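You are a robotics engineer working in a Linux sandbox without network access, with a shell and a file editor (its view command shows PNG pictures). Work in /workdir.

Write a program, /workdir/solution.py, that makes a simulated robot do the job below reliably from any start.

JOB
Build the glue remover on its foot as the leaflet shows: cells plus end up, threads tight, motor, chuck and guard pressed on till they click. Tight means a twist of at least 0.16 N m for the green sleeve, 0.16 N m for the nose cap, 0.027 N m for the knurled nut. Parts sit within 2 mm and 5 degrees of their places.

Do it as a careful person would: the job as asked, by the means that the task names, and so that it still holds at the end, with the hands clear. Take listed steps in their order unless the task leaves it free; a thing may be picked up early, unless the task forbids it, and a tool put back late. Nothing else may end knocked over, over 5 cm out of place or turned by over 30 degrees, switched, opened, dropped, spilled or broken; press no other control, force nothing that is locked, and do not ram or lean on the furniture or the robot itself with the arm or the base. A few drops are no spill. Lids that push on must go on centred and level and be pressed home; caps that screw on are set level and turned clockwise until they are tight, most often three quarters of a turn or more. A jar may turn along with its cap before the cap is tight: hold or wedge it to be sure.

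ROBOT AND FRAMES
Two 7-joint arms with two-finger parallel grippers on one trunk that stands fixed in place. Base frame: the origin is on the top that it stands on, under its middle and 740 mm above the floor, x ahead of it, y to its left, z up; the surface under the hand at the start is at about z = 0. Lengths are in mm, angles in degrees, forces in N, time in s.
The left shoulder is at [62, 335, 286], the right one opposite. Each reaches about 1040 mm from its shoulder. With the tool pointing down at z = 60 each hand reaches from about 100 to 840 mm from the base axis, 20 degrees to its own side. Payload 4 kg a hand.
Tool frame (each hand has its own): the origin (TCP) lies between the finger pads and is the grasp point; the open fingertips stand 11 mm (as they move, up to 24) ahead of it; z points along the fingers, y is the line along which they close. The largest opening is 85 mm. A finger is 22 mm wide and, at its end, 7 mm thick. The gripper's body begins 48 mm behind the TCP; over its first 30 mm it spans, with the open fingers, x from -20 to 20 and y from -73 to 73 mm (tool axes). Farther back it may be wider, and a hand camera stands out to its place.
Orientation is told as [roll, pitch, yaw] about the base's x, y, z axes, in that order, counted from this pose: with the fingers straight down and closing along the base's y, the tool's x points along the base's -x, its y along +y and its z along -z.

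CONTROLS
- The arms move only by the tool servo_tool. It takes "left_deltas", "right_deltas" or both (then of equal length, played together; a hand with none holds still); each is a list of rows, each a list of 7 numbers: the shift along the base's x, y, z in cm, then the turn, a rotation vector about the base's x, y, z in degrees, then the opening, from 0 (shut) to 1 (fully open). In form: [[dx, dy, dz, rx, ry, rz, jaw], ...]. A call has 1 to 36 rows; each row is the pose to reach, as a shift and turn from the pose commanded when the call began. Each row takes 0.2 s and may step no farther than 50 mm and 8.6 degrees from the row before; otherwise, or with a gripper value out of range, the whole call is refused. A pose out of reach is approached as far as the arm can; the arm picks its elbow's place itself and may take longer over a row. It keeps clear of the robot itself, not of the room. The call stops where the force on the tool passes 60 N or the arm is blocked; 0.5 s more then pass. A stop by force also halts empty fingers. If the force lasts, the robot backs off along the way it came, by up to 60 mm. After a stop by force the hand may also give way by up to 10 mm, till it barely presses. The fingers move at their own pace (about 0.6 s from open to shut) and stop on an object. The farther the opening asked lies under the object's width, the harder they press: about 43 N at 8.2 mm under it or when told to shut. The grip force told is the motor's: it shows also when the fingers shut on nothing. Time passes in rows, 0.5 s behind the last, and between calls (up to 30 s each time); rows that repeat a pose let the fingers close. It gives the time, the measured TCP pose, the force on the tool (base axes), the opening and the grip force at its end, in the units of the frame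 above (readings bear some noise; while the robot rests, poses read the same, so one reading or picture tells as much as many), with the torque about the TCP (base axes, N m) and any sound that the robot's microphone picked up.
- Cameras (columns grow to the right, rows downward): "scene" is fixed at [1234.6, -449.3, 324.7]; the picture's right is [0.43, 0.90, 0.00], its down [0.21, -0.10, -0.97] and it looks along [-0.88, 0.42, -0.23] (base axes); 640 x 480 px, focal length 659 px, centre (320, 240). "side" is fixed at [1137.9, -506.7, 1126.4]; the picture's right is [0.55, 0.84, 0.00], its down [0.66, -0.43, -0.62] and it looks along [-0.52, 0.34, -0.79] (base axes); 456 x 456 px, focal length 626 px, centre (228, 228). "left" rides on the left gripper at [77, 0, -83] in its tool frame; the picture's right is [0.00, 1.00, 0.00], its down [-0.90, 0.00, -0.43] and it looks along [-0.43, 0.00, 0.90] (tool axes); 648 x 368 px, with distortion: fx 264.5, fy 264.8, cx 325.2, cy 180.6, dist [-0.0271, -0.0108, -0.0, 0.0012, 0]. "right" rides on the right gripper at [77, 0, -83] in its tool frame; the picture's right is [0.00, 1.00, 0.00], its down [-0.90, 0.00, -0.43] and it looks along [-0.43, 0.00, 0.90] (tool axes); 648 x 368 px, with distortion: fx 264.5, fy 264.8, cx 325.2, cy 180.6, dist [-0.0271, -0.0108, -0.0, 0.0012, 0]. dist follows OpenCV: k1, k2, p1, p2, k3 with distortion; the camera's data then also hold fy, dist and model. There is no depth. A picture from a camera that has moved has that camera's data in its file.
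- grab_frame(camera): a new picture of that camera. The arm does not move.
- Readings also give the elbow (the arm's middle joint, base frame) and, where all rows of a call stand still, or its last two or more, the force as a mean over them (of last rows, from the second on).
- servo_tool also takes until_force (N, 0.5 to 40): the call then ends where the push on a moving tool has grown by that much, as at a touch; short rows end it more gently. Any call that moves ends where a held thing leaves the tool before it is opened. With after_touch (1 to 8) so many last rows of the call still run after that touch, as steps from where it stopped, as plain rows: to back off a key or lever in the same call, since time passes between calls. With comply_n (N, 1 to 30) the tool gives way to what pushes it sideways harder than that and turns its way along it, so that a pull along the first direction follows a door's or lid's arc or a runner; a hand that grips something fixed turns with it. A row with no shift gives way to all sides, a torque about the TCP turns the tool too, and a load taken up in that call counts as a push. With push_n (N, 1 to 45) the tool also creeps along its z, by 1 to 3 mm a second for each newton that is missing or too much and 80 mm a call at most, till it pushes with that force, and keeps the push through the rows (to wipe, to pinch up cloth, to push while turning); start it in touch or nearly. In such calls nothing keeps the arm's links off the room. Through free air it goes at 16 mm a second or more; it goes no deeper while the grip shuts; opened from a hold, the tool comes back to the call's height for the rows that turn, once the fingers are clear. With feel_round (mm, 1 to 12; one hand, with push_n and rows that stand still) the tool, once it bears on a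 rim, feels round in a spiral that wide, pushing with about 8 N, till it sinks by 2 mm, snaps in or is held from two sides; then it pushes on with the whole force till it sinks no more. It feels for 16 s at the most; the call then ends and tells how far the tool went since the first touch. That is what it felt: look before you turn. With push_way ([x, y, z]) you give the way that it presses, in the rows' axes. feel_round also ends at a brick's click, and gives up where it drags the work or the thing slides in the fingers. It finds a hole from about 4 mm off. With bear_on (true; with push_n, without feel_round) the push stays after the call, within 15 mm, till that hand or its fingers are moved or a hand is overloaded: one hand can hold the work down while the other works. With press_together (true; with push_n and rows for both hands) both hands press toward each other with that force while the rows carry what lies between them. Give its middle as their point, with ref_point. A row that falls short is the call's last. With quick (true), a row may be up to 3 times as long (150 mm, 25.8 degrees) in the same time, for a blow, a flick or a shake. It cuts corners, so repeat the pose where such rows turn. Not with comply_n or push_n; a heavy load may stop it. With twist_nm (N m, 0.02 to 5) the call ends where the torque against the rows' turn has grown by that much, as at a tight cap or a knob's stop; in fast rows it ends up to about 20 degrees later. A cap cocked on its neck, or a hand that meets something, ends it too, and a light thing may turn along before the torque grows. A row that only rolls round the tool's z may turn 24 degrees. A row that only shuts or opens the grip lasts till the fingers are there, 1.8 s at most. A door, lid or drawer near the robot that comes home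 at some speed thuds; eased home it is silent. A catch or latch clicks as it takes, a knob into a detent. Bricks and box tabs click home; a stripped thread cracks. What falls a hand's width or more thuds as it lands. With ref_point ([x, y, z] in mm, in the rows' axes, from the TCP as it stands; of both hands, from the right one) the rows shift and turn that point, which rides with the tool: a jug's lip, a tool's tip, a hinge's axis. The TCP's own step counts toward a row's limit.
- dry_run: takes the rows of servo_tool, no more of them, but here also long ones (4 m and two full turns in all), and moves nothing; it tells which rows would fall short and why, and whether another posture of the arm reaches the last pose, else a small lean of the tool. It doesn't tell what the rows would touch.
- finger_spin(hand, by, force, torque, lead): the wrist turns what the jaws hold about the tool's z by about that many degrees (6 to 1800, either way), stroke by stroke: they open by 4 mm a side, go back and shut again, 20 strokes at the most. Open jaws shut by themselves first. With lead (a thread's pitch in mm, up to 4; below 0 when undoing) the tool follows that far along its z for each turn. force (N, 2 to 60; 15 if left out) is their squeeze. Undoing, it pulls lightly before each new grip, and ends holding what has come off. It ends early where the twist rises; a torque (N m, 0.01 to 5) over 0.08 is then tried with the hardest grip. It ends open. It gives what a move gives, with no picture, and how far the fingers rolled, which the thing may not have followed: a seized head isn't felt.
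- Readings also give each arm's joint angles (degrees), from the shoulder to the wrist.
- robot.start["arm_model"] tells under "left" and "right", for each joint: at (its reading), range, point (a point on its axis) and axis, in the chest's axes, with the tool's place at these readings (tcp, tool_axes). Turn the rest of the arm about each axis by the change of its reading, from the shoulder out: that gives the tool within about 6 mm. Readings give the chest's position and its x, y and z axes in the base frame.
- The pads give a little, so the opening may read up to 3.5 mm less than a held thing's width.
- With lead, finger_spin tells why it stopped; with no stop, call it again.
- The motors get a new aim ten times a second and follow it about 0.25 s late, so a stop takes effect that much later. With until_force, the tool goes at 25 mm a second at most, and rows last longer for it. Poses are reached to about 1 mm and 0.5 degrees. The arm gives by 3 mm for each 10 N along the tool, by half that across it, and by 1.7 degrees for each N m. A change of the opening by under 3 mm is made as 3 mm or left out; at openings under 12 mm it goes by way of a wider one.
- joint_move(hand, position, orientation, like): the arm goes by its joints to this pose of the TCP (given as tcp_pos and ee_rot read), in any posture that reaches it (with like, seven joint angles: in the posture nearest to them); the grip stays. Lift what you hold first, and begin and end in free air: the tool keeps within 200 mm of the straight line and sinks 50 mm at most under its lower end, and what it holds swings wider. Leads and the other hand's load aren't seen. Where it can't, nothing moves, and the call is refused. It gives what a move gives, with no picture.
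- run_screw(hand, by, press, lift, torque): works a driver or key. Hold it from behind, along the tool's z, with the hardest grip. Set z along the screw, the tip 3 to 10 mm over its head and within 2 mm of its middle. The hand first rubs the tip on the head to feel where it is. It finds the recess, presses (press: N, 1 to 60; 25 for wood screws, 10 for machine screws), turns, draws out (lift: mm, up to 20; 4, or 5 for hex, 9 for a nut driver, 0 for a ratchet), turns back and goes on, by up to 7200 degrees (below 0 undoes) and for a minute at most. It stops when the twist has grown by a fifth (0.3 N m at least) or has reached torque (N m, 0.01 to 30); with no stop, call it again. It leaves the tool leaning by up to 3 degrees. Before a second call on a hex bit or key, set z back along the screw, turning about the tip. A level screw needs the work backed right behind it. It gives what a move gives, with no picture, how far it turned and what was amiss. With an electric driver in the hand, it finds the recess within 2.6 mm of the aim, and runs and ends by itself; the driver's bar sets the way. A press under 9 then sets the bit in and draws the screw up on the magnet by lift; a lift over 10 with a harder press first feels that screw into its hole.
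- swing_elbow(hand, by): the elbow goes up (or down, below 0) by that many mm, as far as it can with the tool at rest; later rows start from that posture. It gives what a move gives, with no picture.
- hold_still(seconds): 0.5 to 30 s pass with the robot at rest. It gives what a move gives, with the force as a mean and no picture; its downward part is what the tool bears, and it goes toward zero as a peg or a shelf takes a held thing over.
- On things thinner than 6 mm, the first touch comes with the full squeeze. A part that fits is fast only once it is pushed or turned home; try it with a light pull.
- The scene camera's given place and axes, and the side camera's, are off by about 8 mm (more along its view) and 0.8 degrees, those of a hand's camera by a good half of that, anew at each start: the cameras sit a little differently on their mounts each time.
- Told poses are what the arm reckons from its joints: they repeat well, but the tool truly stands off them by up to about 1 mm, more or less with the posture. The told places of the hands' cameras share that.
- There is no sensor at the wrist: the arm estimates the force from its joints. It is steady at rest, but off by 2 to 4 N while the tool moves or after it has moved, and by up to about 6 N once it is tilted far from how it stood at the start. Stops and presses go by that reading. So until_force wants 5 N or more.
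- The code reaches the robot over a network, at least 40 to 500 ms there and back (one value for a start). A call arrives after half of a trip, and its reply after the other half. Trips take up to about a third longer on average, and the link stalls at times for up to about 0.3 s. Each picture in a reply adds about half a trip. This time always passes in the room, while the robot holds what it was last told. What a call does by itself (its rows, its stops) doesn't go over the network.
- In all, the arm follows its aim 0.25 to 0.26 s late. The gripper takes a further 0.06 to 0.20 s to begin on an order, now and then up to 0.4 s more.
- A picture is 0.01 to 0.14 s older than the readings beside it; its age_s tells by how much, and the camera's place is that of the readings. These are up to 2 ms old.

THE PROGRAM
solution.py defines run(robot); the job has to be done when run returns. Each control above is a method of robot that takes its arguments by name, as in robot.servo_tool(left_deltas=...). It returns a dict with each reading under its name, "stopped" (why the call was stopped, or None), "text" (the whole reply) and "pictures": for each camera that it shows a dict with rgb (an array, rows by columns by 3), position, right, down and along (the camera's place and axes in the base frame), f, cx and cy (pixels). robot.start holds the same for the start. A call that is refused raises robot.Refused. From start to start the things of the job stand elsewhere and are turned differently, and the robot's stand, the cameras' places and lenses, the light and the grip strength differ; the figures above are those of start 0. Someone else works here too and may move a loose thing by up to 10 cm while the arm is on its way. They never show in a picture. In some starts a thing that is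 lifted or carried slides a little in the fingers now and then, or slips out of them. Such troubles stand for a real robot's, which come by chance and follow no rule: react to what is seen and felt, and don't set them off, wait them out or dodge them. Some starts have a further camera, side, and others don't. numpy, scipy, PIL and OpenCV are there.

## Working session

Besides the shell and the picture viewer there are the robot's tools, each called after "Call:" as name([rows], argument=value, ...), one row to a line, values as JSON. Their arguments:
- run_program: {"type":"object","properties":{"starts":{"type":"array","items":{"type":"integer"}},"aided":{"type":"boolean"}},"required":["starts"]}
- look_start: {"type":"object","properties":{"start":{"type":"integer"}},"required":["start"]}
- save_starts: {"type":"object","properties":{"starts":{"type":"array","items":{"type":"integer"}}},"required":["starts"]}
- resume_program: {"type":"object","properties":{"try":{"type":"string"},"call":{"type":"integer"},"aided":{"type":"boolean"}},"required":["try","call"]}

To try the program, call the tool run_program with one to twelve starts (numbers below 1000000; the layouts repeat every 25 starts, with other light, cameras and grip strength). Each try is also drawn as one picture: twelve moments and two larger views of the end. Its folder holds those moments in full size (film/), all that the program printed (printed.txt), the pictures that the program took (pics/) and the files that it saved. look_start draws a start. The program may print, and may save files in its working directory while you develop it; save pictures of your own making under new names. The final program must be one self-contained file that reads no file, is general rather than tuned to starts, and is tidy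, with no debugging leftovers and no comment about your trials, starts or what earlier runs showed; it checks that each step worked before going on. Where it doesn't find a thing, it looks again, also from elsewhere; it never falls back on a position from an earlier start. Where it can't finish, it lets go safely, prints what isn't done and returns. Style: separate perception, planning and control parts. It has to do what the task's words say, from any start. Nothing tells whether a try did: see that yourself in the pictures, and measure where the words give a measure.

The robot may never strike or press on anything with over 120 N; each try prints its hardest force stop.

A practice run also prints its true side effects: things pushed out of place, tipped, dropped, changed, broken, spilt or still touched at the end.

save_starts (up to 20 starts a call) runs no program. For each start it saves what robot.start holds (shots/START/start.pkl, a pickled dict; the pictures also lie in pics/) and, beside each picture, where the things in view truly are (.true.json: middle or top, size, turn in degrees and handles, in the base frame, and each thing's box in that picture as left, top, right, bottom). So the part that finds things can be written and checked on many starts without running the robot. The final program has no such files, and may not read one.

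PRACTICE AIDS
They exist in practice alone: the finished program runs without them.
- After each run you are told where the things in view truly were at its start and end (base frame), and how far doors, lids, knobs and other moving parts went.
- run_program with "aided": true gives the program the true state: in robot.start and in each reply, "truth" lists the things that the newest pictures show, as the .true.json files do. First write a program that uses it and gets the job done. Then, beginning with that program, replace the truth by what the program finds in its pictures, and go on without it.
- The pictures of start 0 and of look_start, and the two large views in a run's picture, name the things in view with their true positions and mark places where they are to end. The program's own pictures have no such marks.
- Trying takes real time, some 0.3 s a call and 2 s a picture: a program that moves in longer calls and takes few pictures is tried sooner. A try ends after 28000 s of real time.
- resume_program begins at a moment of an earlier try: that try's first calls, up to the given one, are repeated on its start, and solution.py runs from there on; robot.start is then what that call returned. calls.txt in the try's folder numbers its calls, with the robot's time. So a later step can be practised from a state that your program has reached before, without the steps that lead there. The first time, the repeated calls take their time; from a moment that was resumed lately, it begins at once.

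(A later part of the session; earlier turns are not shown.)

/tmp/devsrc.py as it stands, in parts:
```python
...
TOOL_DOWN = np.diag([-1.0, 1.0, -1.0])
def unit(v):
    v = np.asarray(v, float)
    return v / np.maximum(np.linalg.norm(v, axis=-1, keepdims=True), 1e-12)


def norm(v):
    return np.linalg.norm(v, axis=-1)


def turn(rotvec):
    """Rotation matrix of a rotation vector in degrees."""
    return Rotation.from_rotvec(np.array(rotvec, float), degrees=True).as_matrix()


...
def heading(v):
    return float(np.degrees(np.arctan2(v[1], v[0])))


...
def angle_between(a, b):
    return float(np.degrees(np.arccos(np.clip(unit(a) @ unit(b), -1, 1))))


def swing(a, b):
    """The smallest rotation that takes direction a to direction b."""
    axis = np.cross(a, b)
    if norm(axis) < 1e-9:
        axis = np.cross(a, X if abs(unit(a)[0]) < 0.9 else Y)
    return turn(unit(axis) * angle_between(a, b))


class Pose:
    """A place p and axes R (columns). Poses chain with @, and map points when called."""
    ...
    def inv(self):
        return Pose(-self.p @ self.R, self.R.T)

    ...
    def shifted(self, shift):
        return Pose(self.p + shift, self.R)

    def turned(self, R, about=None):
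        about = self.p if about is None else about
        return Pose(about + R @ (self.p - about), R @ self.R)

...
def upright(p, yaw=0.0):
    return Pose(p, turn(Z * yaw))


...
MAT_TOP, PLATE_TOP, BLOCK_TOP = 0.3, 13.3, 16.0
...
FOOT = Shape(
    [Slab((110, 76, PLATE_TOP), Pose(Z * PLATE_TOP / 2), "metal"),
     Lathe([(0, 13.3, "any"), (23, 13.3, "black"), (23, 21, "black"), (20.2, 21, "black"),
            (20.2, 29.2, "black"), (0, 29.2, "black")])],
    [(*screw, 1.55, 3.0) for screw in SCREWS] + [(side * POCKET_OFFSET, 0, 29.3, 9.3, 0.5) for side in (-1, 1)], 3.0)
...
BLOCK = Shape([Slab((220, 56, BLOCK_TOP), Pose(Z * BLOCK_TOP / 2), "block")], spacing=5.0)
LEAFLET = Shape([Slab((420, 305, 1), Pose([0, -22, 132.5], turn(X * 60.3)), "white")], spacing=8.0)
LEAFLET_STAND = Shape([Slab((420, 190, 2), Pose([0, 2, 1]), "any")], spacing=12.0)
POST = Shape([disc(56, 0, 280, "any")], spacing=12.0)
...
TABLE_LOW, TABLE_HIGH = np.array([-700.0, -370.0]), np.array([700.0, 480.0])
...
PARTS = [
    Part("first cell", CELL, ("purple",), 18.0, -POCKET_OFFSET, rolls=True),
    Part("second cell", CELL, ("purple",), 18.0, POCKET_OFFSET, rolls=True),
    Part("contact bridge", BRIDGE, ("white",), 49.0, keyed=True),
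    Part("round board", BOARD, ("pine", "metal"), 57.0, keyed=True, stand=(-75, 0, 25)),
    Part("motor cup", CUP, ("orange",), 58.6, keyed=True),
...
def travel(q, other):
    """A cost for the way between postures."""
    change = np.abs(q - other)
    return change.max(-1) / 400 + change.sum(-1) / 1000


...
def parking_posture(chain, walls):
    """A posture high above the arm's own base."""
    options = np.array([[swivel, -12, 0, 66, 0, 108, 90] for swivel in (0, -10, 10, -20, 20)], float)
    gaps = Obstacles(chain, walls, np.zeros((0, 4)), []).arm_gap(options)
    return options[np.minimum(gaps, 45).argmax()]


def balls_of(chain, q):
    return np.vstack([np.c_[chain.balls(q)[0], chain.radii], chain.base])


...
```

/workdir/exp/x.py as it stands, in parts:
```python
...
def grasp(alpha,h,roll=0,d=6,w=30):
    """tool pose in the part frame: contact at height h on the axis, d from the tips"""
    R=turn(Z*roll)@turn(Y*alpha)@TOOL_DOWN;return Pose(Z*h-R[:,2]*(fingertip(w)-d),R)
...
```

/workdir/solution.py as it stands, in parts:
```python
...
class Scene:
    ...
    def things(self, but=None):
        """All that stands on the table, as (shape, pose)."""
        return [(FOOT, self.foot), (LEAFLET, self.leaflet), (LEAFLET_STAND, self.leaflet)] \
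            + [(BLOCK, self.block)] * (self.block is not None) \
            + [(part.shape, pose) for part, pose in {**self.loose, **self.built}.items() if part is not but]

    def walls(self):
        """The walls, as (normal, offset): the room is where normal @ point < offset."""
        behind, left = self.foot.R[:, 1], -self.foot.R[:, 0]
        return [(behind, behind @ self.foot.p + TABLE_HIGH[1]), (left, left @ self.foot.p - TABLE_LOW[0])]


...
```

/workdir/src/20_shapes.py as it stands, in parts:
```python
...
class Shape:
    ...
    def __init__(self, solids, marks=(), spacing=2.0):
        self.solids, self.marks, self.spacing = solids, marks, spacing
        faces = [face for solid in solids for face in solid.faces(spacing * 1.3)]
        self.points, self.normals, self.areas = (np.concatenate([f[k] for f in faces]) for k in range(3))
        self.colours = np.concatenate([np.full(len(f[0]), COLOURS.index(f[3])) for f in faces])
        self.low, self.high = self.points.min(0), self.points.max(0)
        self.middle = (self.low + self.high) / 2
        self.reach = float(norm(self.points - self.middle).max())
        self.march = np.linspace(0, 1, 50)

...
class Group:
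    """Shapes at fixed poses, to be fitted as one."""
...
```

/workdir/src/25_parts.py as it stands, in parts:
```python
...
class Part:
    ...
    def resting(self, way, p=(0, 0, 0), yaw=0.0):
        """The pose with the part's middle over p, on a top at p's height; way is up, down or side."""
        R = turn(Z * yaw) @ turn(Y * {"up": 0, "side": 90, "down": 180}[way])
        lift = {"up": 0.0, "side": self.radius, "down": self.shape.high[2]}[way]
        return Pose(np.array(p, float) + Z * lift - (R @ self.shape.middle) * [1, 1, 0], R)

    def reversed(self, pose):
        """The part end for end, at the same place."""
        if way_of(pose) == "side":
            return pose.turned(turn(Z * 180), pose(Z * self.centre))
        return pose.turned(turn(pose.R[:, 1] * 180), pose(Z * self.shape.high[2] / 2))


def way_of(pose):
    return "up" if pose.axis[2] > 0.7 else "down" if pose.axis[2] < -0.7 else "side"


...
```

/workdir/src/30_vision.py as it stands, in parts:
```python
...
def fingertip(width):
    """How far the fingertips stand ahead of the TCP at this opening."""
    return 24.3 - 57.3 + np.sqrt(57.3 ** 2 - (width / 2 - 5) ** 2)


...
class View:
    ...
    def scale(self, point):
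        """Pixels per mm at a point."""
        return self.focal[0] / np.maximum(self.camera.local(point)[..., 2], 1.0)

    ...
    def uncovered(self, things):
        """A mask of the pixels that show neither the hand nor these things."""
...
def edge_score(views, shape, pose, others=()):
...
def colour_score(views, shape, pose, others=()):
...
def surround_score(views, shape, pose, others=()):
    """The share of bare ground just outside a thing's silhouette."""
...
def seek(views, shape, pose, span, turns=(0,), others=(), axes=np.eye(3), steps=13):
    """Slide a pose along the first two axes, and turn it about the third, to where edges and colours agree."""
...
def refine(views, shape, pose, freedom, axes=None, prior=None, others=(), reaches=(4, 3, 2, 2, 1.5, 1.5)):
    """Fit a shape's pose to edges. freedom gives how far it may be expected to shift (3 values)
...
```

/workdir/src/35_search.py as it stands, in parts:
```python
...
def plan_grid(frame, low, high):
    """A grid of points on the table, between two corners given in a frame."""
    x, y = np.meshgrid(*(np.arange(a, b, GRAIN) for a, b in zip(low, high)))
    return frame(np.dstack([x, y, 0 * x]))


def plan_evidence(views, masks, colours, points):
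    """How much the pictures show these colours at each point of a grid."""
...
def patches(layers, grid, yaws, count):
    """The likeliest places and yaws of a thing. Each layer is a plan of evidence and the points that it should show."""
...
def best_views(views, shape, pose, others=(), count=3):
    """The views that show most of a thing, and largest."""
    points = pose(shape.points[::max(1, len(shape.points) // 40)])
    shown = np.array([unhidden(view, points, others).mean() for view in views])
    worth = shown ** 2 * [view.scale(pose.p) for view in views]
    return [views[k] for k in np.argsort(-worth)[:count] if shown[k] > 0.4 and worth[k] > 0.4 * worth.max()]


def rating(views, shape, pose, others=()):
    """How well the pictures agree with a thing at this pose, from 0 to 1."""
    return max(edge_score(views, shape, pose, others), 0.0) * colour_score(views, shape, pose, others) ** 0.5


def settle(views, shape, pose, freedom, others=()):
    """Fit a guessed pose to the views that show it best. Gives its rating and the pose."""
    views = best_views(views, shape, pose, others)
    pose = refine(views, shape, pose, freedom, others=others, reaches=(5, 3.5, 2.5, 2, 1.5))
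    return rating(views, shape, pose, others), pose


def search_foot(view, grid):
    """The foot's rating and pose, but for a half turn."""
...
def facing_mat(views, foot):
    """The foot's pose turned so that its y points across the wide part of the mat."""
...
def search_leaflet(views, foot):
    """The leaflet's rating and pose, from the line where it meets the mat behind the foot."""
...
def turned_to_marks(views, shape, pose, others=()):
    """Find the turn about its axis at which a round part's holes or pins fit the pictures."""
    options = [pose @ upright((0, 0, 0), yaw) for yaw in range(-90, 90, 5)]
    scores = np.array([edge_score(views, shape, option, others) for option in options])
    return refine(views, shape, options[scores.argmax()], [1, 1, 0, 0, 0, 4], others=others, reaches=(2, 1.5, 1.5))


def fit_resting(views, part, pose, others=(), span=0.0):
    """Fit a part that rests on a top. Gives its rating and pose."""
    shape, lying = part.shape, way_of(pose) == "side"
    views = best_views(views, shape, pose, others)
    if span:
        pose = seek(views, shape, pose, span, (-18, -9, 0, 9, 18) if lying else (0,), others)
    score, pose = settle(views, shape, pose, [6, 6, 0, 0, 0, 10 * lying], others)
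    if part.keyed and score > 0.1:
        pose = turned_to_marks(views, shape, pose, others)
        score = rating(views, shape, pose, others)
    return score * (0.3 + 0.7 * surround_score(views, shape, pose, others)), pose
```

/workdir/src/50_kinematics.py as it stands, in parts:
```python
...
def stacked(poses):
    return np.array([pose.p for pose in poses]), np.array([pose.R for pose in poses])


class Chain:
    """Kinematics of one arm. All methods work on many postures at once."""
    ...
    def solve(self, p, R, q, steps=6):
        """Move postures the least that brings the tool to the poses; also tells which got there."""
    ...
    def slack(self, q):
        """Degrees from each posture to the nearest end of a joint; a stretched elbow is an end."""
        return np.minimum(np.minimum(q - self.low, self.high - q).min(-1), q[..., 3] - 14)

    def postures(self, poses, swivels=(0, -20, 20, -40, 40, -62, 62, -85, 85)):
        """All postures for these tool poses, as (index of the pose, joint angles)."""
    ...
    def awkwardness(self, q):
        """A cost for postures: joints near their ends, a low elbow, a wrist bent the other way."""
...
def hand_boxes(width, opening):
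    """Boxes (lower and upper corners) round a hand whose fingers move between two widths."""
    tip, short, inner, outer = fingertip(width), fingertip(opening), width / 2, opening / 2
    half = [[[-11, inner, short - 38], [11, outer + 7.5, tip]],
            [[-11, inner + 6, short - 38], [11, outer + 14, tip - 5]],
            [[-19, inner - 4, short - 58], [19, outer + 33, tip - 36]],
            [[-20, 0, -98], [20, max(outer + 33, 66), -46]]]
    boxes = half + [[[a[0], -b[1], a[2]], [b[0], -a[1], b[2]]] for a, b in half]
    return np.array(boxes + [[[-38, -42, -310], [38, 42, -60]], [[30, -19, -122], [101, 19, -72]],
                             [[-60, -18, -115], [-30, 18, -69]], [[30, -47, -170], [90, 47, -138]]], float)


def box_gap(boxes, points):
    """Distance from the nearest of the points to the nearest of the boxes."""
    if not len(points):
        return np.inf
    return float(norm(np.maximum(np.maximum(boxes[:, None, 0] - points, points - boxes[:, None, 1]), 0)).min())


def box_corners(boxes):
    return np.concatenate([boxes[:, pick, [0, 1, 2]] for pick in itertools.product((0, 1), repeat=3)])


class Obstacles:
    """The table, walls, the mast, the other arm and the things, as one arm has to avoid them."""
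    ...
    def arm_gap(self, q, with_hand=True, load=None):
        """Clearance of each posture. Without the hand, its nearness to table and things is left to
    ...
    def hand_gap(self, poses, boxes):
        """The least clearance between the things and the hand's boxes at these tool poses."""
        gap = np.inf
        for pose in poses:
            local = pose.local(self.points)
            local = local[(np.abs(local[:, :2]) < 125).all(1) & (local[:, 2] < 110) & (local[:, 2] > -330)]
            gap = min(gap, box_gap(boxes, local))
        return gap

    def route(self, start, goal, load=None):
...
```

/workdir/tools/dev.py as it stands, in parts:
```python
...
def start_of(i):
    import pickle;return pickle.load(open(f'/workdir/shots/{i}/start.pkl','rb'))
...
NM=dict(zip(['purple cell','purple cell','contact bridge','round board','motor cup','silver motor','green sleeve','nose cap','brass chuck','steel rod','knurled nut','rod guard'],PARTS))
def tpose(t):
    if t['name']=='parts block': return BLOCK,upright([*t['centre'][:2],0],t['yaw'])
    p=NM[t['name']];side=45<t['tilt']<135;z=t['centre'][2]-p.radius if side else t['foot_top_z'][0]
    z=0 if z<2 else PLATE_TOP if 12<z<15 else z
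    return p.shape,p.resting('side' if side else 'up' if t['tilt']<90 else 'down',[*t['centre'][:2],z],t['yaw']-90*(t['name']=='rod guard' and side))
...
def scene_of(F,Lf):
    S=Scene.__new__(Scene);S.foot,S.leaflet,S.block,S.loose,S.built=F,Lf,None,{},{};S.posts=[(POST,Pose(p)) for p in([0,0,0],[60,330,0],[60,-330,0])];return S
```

```bash
cd /workdir; python3 - <<'E'
s=open('src/20_shapes.py').read()
s=s.replace("self.march = np.linspace(0, 1, 50)","self.march = np.linspace(0, 1, int(np.clip(2 * self.reach, 40, 100)))")
open('src/20_shapes.py','w').write(s)

s=open('src/35_search.py').read()
a=s.index('def fit_resting')
s=s[:a]+'''def fit_resting(views, part, pose, others=(), span=0.0, wobble=0.0):
    """Fit a part that rests on a top, where it may lean by wobble. Gives its rating and pose."""
    shape, lying = part.shape, way_of(pose) == "side"
    views = best_views(views, shape, pose, others)
    if span:
        pose = seek(views, shape, pose, span, (-18, -9, 0, 9, 18) if lying else (0,), others)
    score, pose = settle(views, shape, pose, [6, 6, 0, wobble, wobble, 10 * lying], others)
    if part.keyed and score > 0.1:
        pose = turned_to_marks(views, shape, pose, others)
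        score = rating(views, shape, pose, others)
    return score * (0.3 + 0.7 * surround_score(views, shape, pose, others)), pose


def fit_gripped(view, part, pose, others):
    """The pose in the tool frame of a part that the fingers have just shut on where it rested."""
    closing = view.tool.R[:, 1]
    crosswise = abs(pose.axis @ closing) < 0.7
    if crosswise:
        pose = pose.turned(swing(pose.axis, pose.axis - closing * (pose.axis @ closing)), pose(part.shape.middle))
    pose = pose.shifted(-closing * view.tool.local(pose(Z * part.height / 2))[1])
    level = unit(closing * [1, 1, 0])
    axes = np.array([np.cross(level, Z), level, Z]).T
    freedom = [1.0, 0.3, 0.5, 0.2, 1.5 if part.stand else 0.3, 3.0 if part.keyed else 0.3]
    return view.tool.inv() @ refine([view], part.shape, pose, freedom, axes, others=others, reaches=(4, 3, 2, 1.5, 1.5))


def fit_held(view, part, held):
    """The pose in the tool frame of a carried part, which may have slid between the pads."""
    shape, axes, expected = part.shape, view.tool.R[:, [2, 0, 1]], view.tool @ held
    best, needed = expected, edge_score([view], shape, expected) + 0.1
    for start in (expected, seek([view], shape, expected, 9, range(-20, 21, 5), axes=axes, steps=19)):
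        pose = refine([view], shape, start, [2, 2, 0.2, 0.2, 0.2, 4], axes)
        score = edge_score([view], shape, pose)
        if score > needed:
            best, needed = pose, score
    return view.tool.inv() @ best
'''
open('src/35_search.py','w').write(s)
E
cat > src/40_scene.py <<'E'
# ======================================================================================
# Perception: what is known of the table
# ======================================================================================

class Scene:
    """Where the things are, as far as the pictures have shown. Parts are loose on the table, or built
    on the foot; a part that is neither is in the hand or has to be searched for."""

    LIKELY, SURE = 0.2, 0.33

    def __init__(self, views, shoulders):
        grid = plan_grid(Pose(), (100, -450), (900, 450))
        self.foot_rating, self.foot = max((search_foot(view, grid) for view in views), key=lambda fit: fit[0])
        self.posts = [(POST, Pose([*p[:2], 0])) for p in [*shoulders, np.zeros(3)]]
        self.block, self.loose, self.built, self.ruled_out = None, {}, {}, []
        if self.foot is not None:
            self.foot = facing_mat(views, self.foot)
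            self.leaflet = max((search_leaflet([view], self.foot) for view in views), key=lambda fit: fit[0])[1]

    def pose_of(self, part):
        return self.built.get(part) or self.loose.get(part)

    def forget(self, part):
        self.built.pop(part, None)
        self.loose.pop(part, None)

    def things(self, but=None):
        """All that stands on the table, as (shape, pose)."""
        return [(FOOT, self.foot), (LEAFLET, self.leaflet), (LEAFLET_STAND, self.leaflet)] \
            + [(BLOCK, self.block)] * (self.block is not None) \
            + [(part.shape, pose) for part, pose in {**self.loose, **self.built}.items() if part is not but]

    def near(self, point, but=None):
        """The things that might hide something at this point."""
        return [(shape, pose) for shape, pose in self.things(but)
                if shape not in (LEAFLET, LEAFLET_STAND) and norm((pose(shape.middle) - point)[:2]) < shape.reach + 70]

    def walls(self):
        """The walls, as (normal, offset): the room is where normal @ point < offset."""
        behind, left = self.foot.R[:, 1], -self.foot.R[:, 0]
        return [(behind, behind @ self.foot.p + TABLE_HIGH[1]), (left, left @ self.foot.p - TABLE_LOW[0])]

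    def ground(self, points):
        """These points, moved to the top of whatever is under them."""
        points = np.array(points, float)
        points[..., 2] = MAT_TOP
        for shape, pose, top in ((FOOT, self.foot, PLATE_TOP), (BLOCK, self.block, BLOCK_TOP)):
            if pose is not None:
                points[..., 2] += top * (np.abs(pose.local(points)[..., :2]) < shape.high[:2]).all(-1)
        return points

    # ---- loose things

    def whole_grid(self):
        return plan_grid(self.foot, TABLE_LOW + 15, (TABLE_HIGH[0] - 15, 330))

    def grid_round(self, point, reach):
        middle = self.foot.local(point)[:2].clip(TABLE_LOW + 40, TABLE_HIGH - 40)
        return plan_grid(self.foot, np.maximum(middle - reach, TABLE_LOW + 5), np.minimum(middle + reach, TABLE_HIGH - 15))

    def update(self, views, grid):
        """Forget the things that these views show to be gone, and search a grid for the missing ones."""
        if self.block is not None and self._gone(views, BLOCK, self.block):
            self.block = None
        if self.block is None:
            self._search_block(views, grid)
        for part in sorted(PARTS, key=lambda part: -part.shape.areas.sum()):
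            if part in self.loose and self._gone(views, part.shape, self.loose[part], part):
                self.forget(part)
            if self.pose_of(part) is None:
                self.search(part, views, grid)

    def _gone(self, views, shape, pose, part=None):
        others = [thing for thing in self.near(pose.p, part) if thing[0] is not shape]
        views = [view for view in best_views(views, shape, pose, others) if view.scale(pose.p) * shape.high[0] > 4]
        return bool(views) and colour_score(views, shape, pose, others) < (0.5 if shape is BLOCK else 0.15)

    def _search_block(self, views, grid):
        masks = [view.uncovered(self.things()[:3] + self.posts) for view in views]
        evidence = plan_evidence(views, masks, ("block", "pine"), grid + Z * BLOCK_TOP)
        fits = [settle(views, BLOCK, upright(p * [1, 1, 0] + Z * MAT_TOP, yaw), [8, 8, 0, 0, 0, 4])
                for p, yaw in patches([(evidence, BLOCK.points)], grid, np.arange(0, 180, 4), 2)]
        score, pose = max(fits, key=lambda fit: fit[0], default=(0.0, None))
        self.block = pose if score > self.SURE else None

    def search(self, part, views, grid, hint=None):
        """Take the likeliest place of a loose part in these views, if there is one. Gives its rating."""
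        span = min(12, part.shape.reach / 2)
        stands = [self.block @ upright((0, 0, 0), yaw) @ Pose(part.stand) for yaw in (0, 180)] \
            if part.stand and self.block else []
        score, pose = self._best(part, [fit_resting(views, part, stand, self.near(stand.p, part), 4, 1.0)
                                        for stand in stands])
        if score > (0.08 if part.radius < 3 else self.LIKELY):
            score += self.SURE
        else:
            guesses = [hint] * (hint is not None) + list(self._guesses(part, views, grid))
            score, pose = self._best(part, [self._fit_loose(part, views, guess, span) for guess in guesses])
        if score > self.LIKELY:
            self.loose[part] = pose
        return score

    def _guesses(self, part, views, grid):
        """Poses at which the pictures suggest a part."""
        masks = [view.uncovered([thing for thing in self.things(part) if thing[0] is not BLOCK] + self.posts)
                 for view in views]
        for way, yaws in (("up", [0]), ("side", np.arange(0, 360, 15)))[:1 + part.rolls]:
            rest = part.resting(way)
            evidence = plan_evidence(views, masks, part.colours, self.ground(grid) + Z * rest(Z * part.centre)[2])
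            for p, yaw in patches([(evidence, rest(part.shape.points))], grid, yaws, 3):
                yield part.resting(way, self.ground(p), yaw)
        if part.radius < 15 and norm(grid - self.foot.p).min() < 40:
            tower = self.tower()
            for x, y in itertools.product((-38, 0, 38), (-20, 20)):
                pose = part.resting("up", self.foot([x, y, PLATE_TOP]))
                yield seek(best_views(views, part.shape, pose, tower), part.shape, pose, 19, (0,), tower, self.foot.R, 27)

    def _fit_loose(self, part, views, guess, span):
        others = self.near(guess.p, part)
        score, pose = fit_resting(views, part, guess, others, span)
        centre = pose(part.shape.middle)
        grounded = part.resting(way_of(pose), self.ground(centre), heading(np.cross(pose.R[:, 1], Z)))
        if norm(grounded(part.shape.middle) - centre) > 2:
            return fit_resting(views, part, grounded, others, span)
        return score, pose

    def _best(self, part, fits):
        """The best of these fits that isn't ruled out or inside another thing."""
        def possible(pose):
            centre = pose(part.shape.middle)
            core = centre + (pose(part.shape.points[::7]) - centre) * 0.4
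            return norm((centre - self.foot.p)[:2]) > 23 \
                and not any(other is part and norm(centre - place) < 10 for other, place in self.ruled_out) \
                and not any((np.abs(place.local(core) - shape.middle) < 0.7 * (shape.high - shape.middle)).all(1).mean() > 0.5
                            for shape, place in self.near(centre, part) if shape not in (FOOT, BLOCK))

        return max((fit for fit in fits if fit[0] > 0 and possible(fit[1])), key=lambda fit: fit[0], default=(0.0, None))

    def rule_out(self, part, pose):
        self.ruled_out.append((part, pose(part.shape.middle)))
        self.forget(part)

    def tell_ends(self, part, views):
        """Settle which way round a loose part rests. Gives the lead of that way over the next best."""
        pose = self.loose[part]
        if not part.rolls or part.radius < 3:
            return 1.0
        ground, others = self.ground(pose(part.shape.middle)), self.near(pose.p, part)
        options = [pose, part.reversed(pose)]
        if part.height < 2.5 * part.radius:
            options += [part.resting("side", ground, yaw) for yaw in range(0, 360, 45)] \
                + [part.resting(way, ground) for way in ("up", "down")]
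        fits = sorted((fit_resting(views, part, option, others, 4) for option in options), key=lambda fit: -fit[0])
        score, self.loose[part] = fits[0]
        return score - next((other for other, pose in fits if pose.axis @ fits[0][1].axis < 0.8), 0.0)

    def sharpen_round(self, part, views):
        """Fit the close neighbours of a part anew."""
        centre = self.loose[part](part.shape.middle)
        if self.block is not None and np.abs(self.block.local(centre)[1]) < 90:
            score, pose = settle(views, BLOCK, self.block, [1.5, 2, 0, 0, 0, 0.7])
            self.block = pose if score > self.SURE else self.block
        for other, pose in list(self.loose.items()):
            if other is not part and not other.stand \
                    and norm(pose(other.shape.middle) - centre) < part.shape.reach + other.shape.reach + 30:
                score, pose = fit_resting(views, other, pose, self.near(pose.p, other), 4)
                if score > self.SURE:
                    self.loose[other] = pose

    # ---- the foot and what is built on it

    def rebase(self, foot):
        """Take over another reckoning of the foot's place."""
        change = foot @ self.foot.inv()
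        self.foot, self.built = foot, {part: change @ pose for part, pose in self.built.items()}

    def tower(self, but=None):
        return [(FOOT, self.foot)] + [(part.shape, pose) for part, pose in self.built.items() if part is not but]

    def tower_top(self, but=None):
        return max(self.foot.local(pose(shape.points))[:, 2].max() for shape, pose in self.tower(but))

    def seat(self, part, height):
        """The pose of a part in line with its seat, with its bottom at this height over the foot's base."""
        host = self.built.get(NAMED.get(part.host))
        if host is None:
            return self.foot @ Pose([part.offset, 0, height])
        top = host(Z * NAMED[part.host].shape.high[2])
        return upright([*top[:2], self.foot.p[2] + height], host.yaw if part.keyed else self.foot.yaw)

    def misplacement(self, view, but=None, others=()):
        """How far the tower seems to stand off its known place in this view, which is the arm's error."""
        return refine([view], Group(self.tower(but)), Pose(), [0.8, 0.8, 0.5, 0, 0, 0], others=others,
                      reaches=(3, 2, 1.5, 1.5)).p

    def measure(self, part, views, heights):
        """Fit a part on the tower, trying these heights of its bottom. Gives its rating and pose."""
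        others, fits = self.tower(part), []
        for height in heights:
            pose = refine(views, part.shape, self.seat(part, height), [0.8, 0.8, 2, 3, 3, 3 * part.keyed], others=others)
            fits.append((rating(views, part.shape, pose, others), pose))
        return max(fits, key=lambda fit: fit[0])
E
cat > src/62_grasps.py <<'E'
# ======================================================================================
# Planning: how to hold a part and where to take it
# ======================================================================================

# The tool's pose in the part's frame, the part's width between the pads, and a cost.
Hold = namedtuple("Hold", "pose width cost")
# One carry. above and over are the postures from which the hand goes straight down, at either end.
Carry = namedtuple("Carry", "cost side grasp width opening above goal over")

TILTS = (0, 18, 35, 45, 56, 66, 78, 90, 105, 122, 135, 145, 162, 180)
STEEPEST_LEAN = 56
PAD_BOXES, FINGER_BOXES = [0, 4], [0, 1, 4, 5]


def lean_of(tilt, way):
    """The hand's angle to the vertical, when it is at tilt to the axis of a part that rests this way."""
    return abs(tilt - {"up": 0, "side": 90, "down": 180, "seat": 0}[way])


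def holds_at(part, tilt, flip, ways, underfoot):
    """The best holds from the part's +x side, at one tilt to its axis, that keep the hand off the top
    that it rests on in these ways. underfoot is the free height under the part."""
    R, width = turn(Y * tilt) @ TOOL_DOWN @ turn(Z * flip), 2 * part.radius
    boxes, tip = hand_boxes(width, width + 12), fingertip(width)
    across, along = (a.ravel() for a in np.meshgrid(np.arange(-90.0, 90), np.arange(-110.0, 110, 0.5)))
    places = across[:, None] * R[:, 0] + along[:, None] * R[:, 2]
    room = np.full(len(places), 6.0)
    for way, free in zip(ways, (underfoot, 0.0)):
        normal, level, used = {"up": (Z, 1.0 - free, boxes), "down": (-Z, 1.0 - part.shape.high[2] - free, boxes),
                               "side": (X, min(1.0, part.radius / 4) - part.radius, boxes),
                               "seat": (Z, part.band[0], boxes[PAD_BOXES])}[way]
        room = np.minimum(room, places @ normal + (box_corners(used) @ R.T @ normal).min() - level)
    across, along, places, room = (a[room >= 0] for a in (across, along, places, room))

    def inside_pad(low, high):
        z = np.arange(low + 0.25, high, 0.5)
        sideways, depth = z * R[2, 0] - across[:, None], tip - (z * R[2, 2] - along[:, None])
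        return np.minimum(11 - np.abs(sideways), np.minimum(depth, 26 - depth)), sideways, depth

    low, high = max(part.band[0], 0) if "seat" in ways else 0.5, part.band[1]
    margin, sideways, depth = inside_pad(low, high)
    firm = (margin / min(2.5, 0.7 * part.radius)).clip(0, 1)
    length = firm.sum(1) * 0.5
    share = firm / (2 * length[:, None] + 1e-6)
    costs = 2.5 * (1 - np.minimum(length / min(high - low, 14), 1)) + 0.03 * np.abs((share * sideways).sum(1)) \
        + 0.02 * np.abs((share * depth).sum(1) - 8) + 0.03 * (6 - room)
    usable = length > 0.33 * min(high - low, 12)
    if part.spared:
        usable &= inside_pad(*part.spared)[0].max(1) < -0.5
    if not usable.any():
        return []
    holds, bins = [], np.digitize(across, np.linspace(across[usable].min(), across[usable].max(), 6)[1:-1])
    for k in set(bins[usable]):
        best = np.argmin(costs + 100 * ~(usable & (bins == k)))
        pose = Pose(places[best], R)
        if box_gap(np.delete(boxes, FINGER_BOXES, 0), pose.local(part.shape.points)) > 0:
            holds.append(Hold(pose, width, costs[best]))
    return holds


def end_holds(part):
    """Holds by both ends, for a lying part with no room beside it."""
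    length, R = part.shape.high[2], np.array([-Y, Z, -X]).T
    height = fingertip(length) + max(1.0 - part.radius, -8.0)
    return [Hold(Pose([height, y, length / 2], R @ turn(Z * flip)), length, 2.0 + abs(y) / 6)
            for y in (0, -4, 4, -7, 7) for flip in (0, 180) if length < 72]


def holds_for(part, ways, underfoot):
    """Holds that take a part from resting one way to resting another way, or to its seat; best first."""
    holds = end_holds(part) if ways == ("side", "side") else []
    for tilt, flip in itertools.product(TILTS, (0, 180)):
        leans = [lean_of(tilt, way) for way in ways]
        if max(leans[0], leans[1] / (1 + (ways[1] == "seat"))) <= STEEPEST_LEAN and not (flip and tilt % 180 == 0):
            extra = tilt / 70 + 1.2 * (flip > 0) if ways[1] == "seat" else sum(leans) / 90
            holds += [hold._replace(cost=hold.cost + extra) for hold in holds_at(part, tilt, flip, ways, underfoot)]
    return sorted(holds, key=lambda hold: hold.cost)


def approaches(obstacles, poses, least_lift, load=None, elbow_room=40.0):
    """Ways to come straight down to these tool poses, as (index of the pose, raised posture, cost)."""
    chain, (p, R) = obstacles.chain, stacked(poses)
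    index, q = chain.postures(poses)
    found = [(index[:0], q[:0], np.zeros(0))]
    costs = chain.awkwardness(q) if len(q) else None
    for lift in (0, least_lift / 2, least_lift, least_lift + 50, least_lift + 110):
        if not len(q):
            break
        q, reached = chain.solve(p[index] + Z * lift, R[index], q, 4)
        gap = obstacles.arm_gap(q, with_hand=False)
        costs = costs + np.maximum(0, elbow_room - gap) / 70
        alive = reached & (chain.slack(q) > 3) & (gap > 8)
        clear = alive & (obstacles.arm_gap(q, load=load) > 12) if lift >= least_lift else alive & False
        found.append((index[clear], q[clear], costs[clear]))
        index, q, costs = (a[alive & ~clear] for a in (index, q, costs))
    return [np.concatenate([f[k] for f in found]) for k in range(3)]


def room_to_open(obstacles, tool, width):
    """The opening at which the hand fits at a pose, and a cost for how tight it is; None if it doesn't fit."""
    options = []
    for side_gap, cost in ((7.0, 0.0), (4.0, 0.3), (2.0, 1.0)):
        opening = min(width + 2 * side_gap, 85.0)
        gap = obstacles.hand_gap([tool.shifted(Z * lift) for lift in (0, 8, 20, 45)], hand_boxes(width, opening))
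        if gap > 0.6:
            options.append((cost + max(0, 4 - gap) / 2.5, opening))
        if gap > 4:
            break
    return min(options, default=None)


def plan_carry(scene, part, way, goal, workers):
    """The best carry of a part to a goal pose, where it will rest this way and may be turned about the
    vertical. Each worker is (side, obstacles, present posture, extra cost). None if there is no carry."""
    start, things, best = scene.pose_of(part), workers[0][1], None
    ways = (way_of(start), way)
    underfoot = start(part.shape.points)[:, 2].min() - scene.ground(start(part.shape.middle))[2]
    rolls = np.array([180] if ways[0] == "side" else range(0, 360, 15 if part.keyed else 30))
    yaws = np.arange(0, 360, 15 if part.keyed else 30)
    drop = scene.tower_top(part) + 25 - part.heights.lodged if way == "seat" else 60
    for hold in holds_for(part, ways, underfoot if underfoot > 3 else 0.0):
        if best is not None and best.cost < hold.cost + 1.6:
            break
        grasps = [upright((0, 0, 0), roll) @ hold.pose for roll in rolls]
        picks = [(k, room) for k, grasp in enumerate(grasps) if (room := room_to_open(things, start @ grasp, hold.width))]
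        if not picks:
            continue
        rest = goal @ upright((0, 0, 0), 180 * (way == "side"))
        goals = [rest.turned(turn(Z * yaw), rest(Z * part.height / 2)) for yaw in yaws]
        places = [(k, room) for k, pose in enumerate(goals) if (room := room_to_open(things, pose @ hold.pose, hold.width))]
        load = np.r_[hold.pose.local(part.shape.middle), part.shape.reach]
        for side, obstacles, q_now, extra in workers if places else ():
            if best is not None and best.cost < hold.cost + extra + 1.0:
                continue
            i, above, pick_costs = approaches(obstacles, [start @ grasps[k] for k, _ in picks], 60, load)
            if not len(i):
                continue
            j, over, place_costs = approaches(obstacles, [goals[k] @ hold.pose for k, _ in places], drop, load)
            if not len(j):
                continue
            (pick, pick_room), (place, place_room) = (map(np.array, zip(*found)) for found in (picks, places))
            costs = (pick_costs + pick_room[i, 0] + travel(above, q_now) / 2)[:, None] + place_costs \
                + place_room[j, 0] + travel(above[:, None], over) + hold.cost + extra
            if part.keyed and way == "seat":
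                costs[(rolls[pick[i], None] - yaws[place[j]]) % 180 != 0] = np.inf
            a, b = np.unravel_index(costs.argmin(), costs.shape)
            if costs[a, b] < (best.cost if best else 50):
                roll = upright((0, 0, 0), -rolls[pick[i[a]]])
                best = Carry(costs[a, b], side, grasps[pick[i[a]]], hold.width,
                             (pick_room[i[a], 1], place_room[j[b], 1]), above[a], goals[place[j[b]]] @ roll, over[b])
    return best


def free_spots(scene, obstacles, count=2):
    """Roomy places on the table that an arm reaches easily, best first."""
    spots = plan_grid(scene.foot, (-450, -290), (450, 170))[::10, ::10].reshape(-1, 3) * [1, 1, 0] + Z * MAT_TOP
    fixed = np.vstack([obstacles.points, Obstacles.MAST[:2, :3], [pose.p for _, pose in scene.posts]])
    room = cKDTree(fixed[:, :2]).query(spots[:, :2])[0]
    costs = np.maximum(0, 130 - room) / 40 + np.abs(norm((spots - obstacles.chain.shoulder)[:, :2]) - 470) / 150 \
        + norm(spots - scene.foot.p) / 500 + 100 * (room < 60) + 100 * (spots[:, 0] < 180)
    chosen = []
    for _ in range(count):
        if costs.min() < 50:
            chosen.append(spots[costs.argmin()])
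            costs += 100 * (norm(spots - chosen[-1]) < 130)
    return chosen
E
python3 - <<'E'
s=open('/workdir/src/50_kinematics.py').read()
s=s.replace('''            [[-19, inner - 4, short - 58], [19, outer + 33, tip - 36]],
            [[-20, 0, -98], [20, max(outer + 33, 66), -46]]]''','''            [[-20, inner - 4, short - 58], [20, outer + 34, tip - 35]],
            [[-23, 0, -98], [23, max(outer + 35, 69), -44]]]''')
s=s.replace('''    return np.array(boxes + [[[-38, -42, -310], [38, 42, -60]], [[30, -19, -122], [101, 19, -72]],
                             [[-60, -18, -115], [-30, 18, -69]], [[30, -47, -170], [90, 47, -138]]], float)''',
'''    return np.array(boxes + [[[-44, -48, -310], [44, 48, -56]], [[30, -24, -127], [106, 24, -67]],
                             [[-65, -23, -120], [-30, 23, -64]], [[30, -52, -175], [95, 52, -133]]], float)''')
s=s.replace('''        """The least clearance between the things and the hand's boxes at these tool poses."""
        gap = np.inf
        for pose in poses:
            local = pose.local(self.points)
            local = local[(np.abs(local[:, :2]) < 125).all(1) & (local[:, 2] < 110) & (local[:, 2] > -330)]
            gap = min(gap, box_gap(boxes, local))
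        return gap''','''        """The least clearance, up to 5 mm, between the things and the hand's boxes at these tool poses."""
        gap, corners = 5.0, box_corners(boxes)
        for pose in poses:
            if pose(corners)[:, 2].min() < MAT_TOP - 0.1:
                return 0.0
            local = pose.local(self.points)
            for box in boxes[:, None]:
                if gap > 0:
                    gap = min(gap, box_gap(box, local[((local > box[0, 0] - 5) & (local < box[0, 1] + 5)).all(1)]))
        return gap''')
s=s.replace('''            local = pose.local(self.points)
            for box in boxes[:, None]:
                if gap > 0:
                    gap = min(gap, box_gap(box, local[((local > box[0, 0] - 5) & (local < box[0, 1] + 5)).all(1)]))
        return gap''','''            local = pose.local(self.points[self.points[:, 2] > pose(corners)[:, 2].min() - 5])
            gap = min(gap, box_gap(boxes, local[((local > corners.min(0) - 5) & (local < corners.max(0) + 5)).all(1)]))
            if gap == 0:
                break
        return gap''')
open('/workdir/src/50_kinematics.py','w').write(s)
E
cat > /tmp/p1.py <<'E'
exec(open('tools/dev.py').read())
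from lay import things
import json
FEET=json.load(open('tools/feet.json'))
def true_scene(i):
    T=things(i);L=[t for t in T if t['name']=='leaflet'][0];f=FEET[str(i%25)]
    S=scene_of(upright([f[0]+2,f[1]-3,.3],f[2]),upright([*L['centre'][:2],0],L['yaw']));S.ruled_out=[]
    for t in T:
        if t['name']=='parts block': S.block=tpose(t)[1].shifted(Z*.3)
        elif t['name']!='leaflet':
            p=NM[t['name']];p=PARTS[0] if p is PARTS[1] and PARTS[0] not in S.loose else p;S.loose[p]=tpose(t)[1].shifted(Z*.3)
    return S
def workers_of(S,s,but,main=None):
    ch=[Chain(s,h) for h in('left','right')];pk=[parking_posture(c,S.walls()) for c in ch]
    pts=np.vstack([po(sh.points) for sh,po in S.things(but)])
    n,o=S.walls()[0];m=max((0,1),key=lambda k:min(o-n@ch[k].shoulder,400)-abs(norm((S.foot.p-ch[k].shoulder)[:2])-470))
    return [('LR'[k],Obstacles(ch[k],S.walls(),balls_of(ch[1-k],pk[1-k]),pts),pk[k],2.0*(k!=m)) for k in(m,1-m)]
if __name__=='__main__':
  for i in eval(sys.argv[1]):
    S=true_scene(i);s=start_of(i);out='%2d'%i;t0=time.time()
    for p in PARTS:
        if p in S.loose:
            W=workers_of(S,s,p);c=plan_carry(S,p,'seat',S.seat(p,p.heights.lodged),W)
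            out+=' %s '%p.name.split()[-1][:3]+('%s%.0f%s:%.1f'%(c.side,angle_between(-c.grasp.axis,Z),'f'*int(c.grasp.R[2,0]<-.01),c.cost) if c else '---')
        S.forget(p);S.built[p]=S.seat(p,p.heights.seat)
    print(out,round(time.time()-t0),flush=True)
E
sed -i 's/S.foot,S.leaflet,S.block,S.loose,S.built=F,Lf,None,{},{};/S.foot,S.leaflet,S.block,S.loose,S.built,S.ruled_out=F,Lf,None,{},{},[];/' tools/dev.py
export OMP_NUM_THREADS=1 OPENBLAS_NUM_THREADS=1; timeout 500 python3 /tmp/p1.py '[0,3]'
```

```text
 0 cel R0:1.1 cel R0:0.6 bri R0:1.2 boa R0:1.9 cup R18:2.7 mot R78:4.8 sle R90:4.4 cap R0:1.4 chu --- rod R0:1.2 nut R0:2.0 gua R90f:3.9 17
 3 cel L18:1.3 cel L18:2.0 bri L35:3.4 boa L0:2.0 cup L18:3.1 mot L56:2.7 sle L56:2.6 cap L0:1.9 chu L90:4.0 rod L0:0.7 nut L0:3.4 gua L56:2.4 16
```

```bash
cd /workdir; python3 - <<'E'
s=open('src/62_grasps.py').read()
s=s.replace('''    across, along = (a.ravel() for a in np.meshgrid(np.arange(-90.0, 90), np.arange(-110.0, 110, 0.5)))
''','''    ends = np.outer(part.band, R[2])
    across, along = (a.ravel() for a in np.meshgrid(np.arange(round(ends[:, 0].min()) - 11, ends[:, 0].max() + 11),
                                                    np.arange(ends[:, 2].min(), ends[:, 2].max() + 20, 0.4) - tip))
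''')
open('src/62_grasps.py','w').write(s)
E
cat > /tmp/p2.py <<'E'
exec(open('/tmp/p1.py').read().split("if __name__")[0])
for p in PARTS[1:]:
    for ways in [('up','seat')]+[('side','seat')]*(p.name[-3:] in 'tor eve uck nut ard'.split() and p.rolls):
        t=time.time();H=holds_for(p,ways,9 if p.stand else 0);o=''
        done=set()
        for h in H:
            key=(round(angle_between(-h.pose.axis,Z)),h.pose.R[2,0]<-.01)
            if key in done or len(done)>4: continue
            done.add(key);tp=h.pose(Z*fingertip(h.width));o+=' %d%s(%.1f,%.1f)%.1f'%(key[0],'f'*int(key[1]),tp[0],tp[2],h.cost)
        print(p.name[-6:],ways[0],len(H),'%.2fs'%(time.time()-t),o)
S=true_scene(0);s=start_of(0);p=PARTS[8]
for q in PARTS[:8]: S.forget(q);S.built[q]=S.seat(q,q.heights.seat)
W=workers_of(S,s,p);O=W[0][1]
for h in holds_for(p,('side','seat'),0)[:12]:
    g=S.loose[p]@upright((0,0,0),180)@h.pose;pl=[S.seat(p,115)@upright((0,0,0),y)@h.pose for y in range(0,360,30)]
    print(round(angle_between(-h.pose.axis,Z)),h.pose.R[2,0]<-.01,round(h.cost,1),room_to_open(O,g,h.width),len(approaches(O,[g],60)[0]),sum(room_to_open(O,x,h.width) is not None for x in pl),len(approaches(O,pl,35)[0]))
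E
python3 /tmp/p2.py
```

```text
d cell up 40 0.02s  0(0.0,17.8)0.0 18(-2.5,18.2)0.4 35(-4.1,20.3)0.7 45(-4.9,22.0)0.8 56(-4.6,23.4)1.0
bridge up 32 0.01s  0(0.0,1.2)0.8 18(-9.0,4.6)1.5 35(-8.2,7.4)1.8 45(-7.9,9.1)1.9 56(-6.3,10.2)2.1
 board up 26 0.01s  0(0.0,-2.0)0.5 18(-9.0,1.6)1.5 35(-8.8,4.8)2.2 45(-8.0,6.2)2.3 56(-7.2,7.2)2.3
or cup up 40 0.02s  0(0.0,2.2)0.5 18(-8.7,5.6)1.1 35(-8.7,8.4)1.3 45(-7.9,10.5)1.5 56(-6.6,11.2)1.6
motor up 43 0.03s  0(0.0,21.4)0.0 18(-2.3,22.2)0.3 35(-4.3,23.4)0.5 45(-4.6,25.1)0.7 56(-4.9,25.7)0.8
motor side 65 0.02s  45(-1.7,22.3)1.0 56(-4.6,25.9)1.0 66(-3.8,27.9)1.1 78(-4.7,26.6)1.2 90(-6.8,27.0)1.3
sleeve up 13 0.21s  56(-6.6,35.3)0.8 35(-2.0,65.1)1.9 45(-2.2,65.7)2.0 18f(-4.1,64.9)2.8 35f(-2.0,65.1)3.1
sleeve side 50 0.16s  56(-6.6,35.3)0.8 66(-7.3,37.3)0.9 78(-7.8,28.0)1.1 90(-8.0,37.0)1.3 105(-7.8,38.3)1.5
se cap up 36 0.02s  0(0.0,2.3)0.6 18(-8.7,5.5)1.2 35(-8.8,8.4)1.5 45(-8.0,10.4)1.8 56(-6.6,11.2)1.8
 chuck up 40 0.01s  0(0.0,1.2)0.3 18(-9.0,4.6)0.8 35(-8.1,7.5)1.1 45(-7.8,9.1)1.2 56(-6.3,10.3)1.4
 chuck side 22 0.01s  90(-4.0,12.0)1.7 78(-2.4,11.8)2.3 90f(-4.0,13.0)3.0 78f(-2.4,11.8)3.5 105(-1.4,22.1)3.7
el rod up 45 0.02s  0(0.0,34.4)0.0 18(-2.5,34.4)0.3 35(-4.8,33.3)0.5 45(-5.5,34.1)0.6 56(-6.8,32.8)0.8
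ed nut up 37 0.01s  0(0.0,1.4)0.8 18(-8.0,4.5)1.4 35(-8.2,7.4)1.7 45(-7.9,9.0)1.8 56(-6.2,10.3)2.0
ed nut side 15 0.01s  90(-4.0,12.0)2.1 78(-3.6,12.5)2.5 90f(-5.2,13.0)3.6 78f(-3.6,12.5)3.7
 guard up 33 0.10s  0(0.0,51.4)0.0 18(-2.0,52.1)0.3 35(-4.4,53.0)0.5 45(-5.4,52.6)0.7 56(-6.6,35.3)0.8
 guard side 63 0.05s  56(-3.4,55.6)1.1 66(-4.0,57.3)1.2 78(-2.7,58.7)1.3 90(-3.6,42.0)1.4 105(-4.1,49.8)1.7
90 False 1.7 (0.0, 25.5) 0 9 28
90 False 2.0 (0.0, 25.5) 0 9 28
78 False 2.3 (0.0, 25.5) 0 11 35
90 False 2.4 (0.0, 25.5) 0 9 28
78 False 2.6 (0.0, 25.5) 0 11 35
78 False 2.7 (0.0, 25.5) 0 11 35
90 False 2.8 (0.0, 25.5) 0 9 28
78 False 3.0 (0.0, 25.5) 0 11 35
90 True 3.0 (0.0, 25.5) 0 9 28
78 False 3.1 (0.0, 25.5) 0 11 35
90 False 3.2 (0.0, 25.5) 0 9 28
90 True 3.4 (0.0, 25.5) 0 9 28
```

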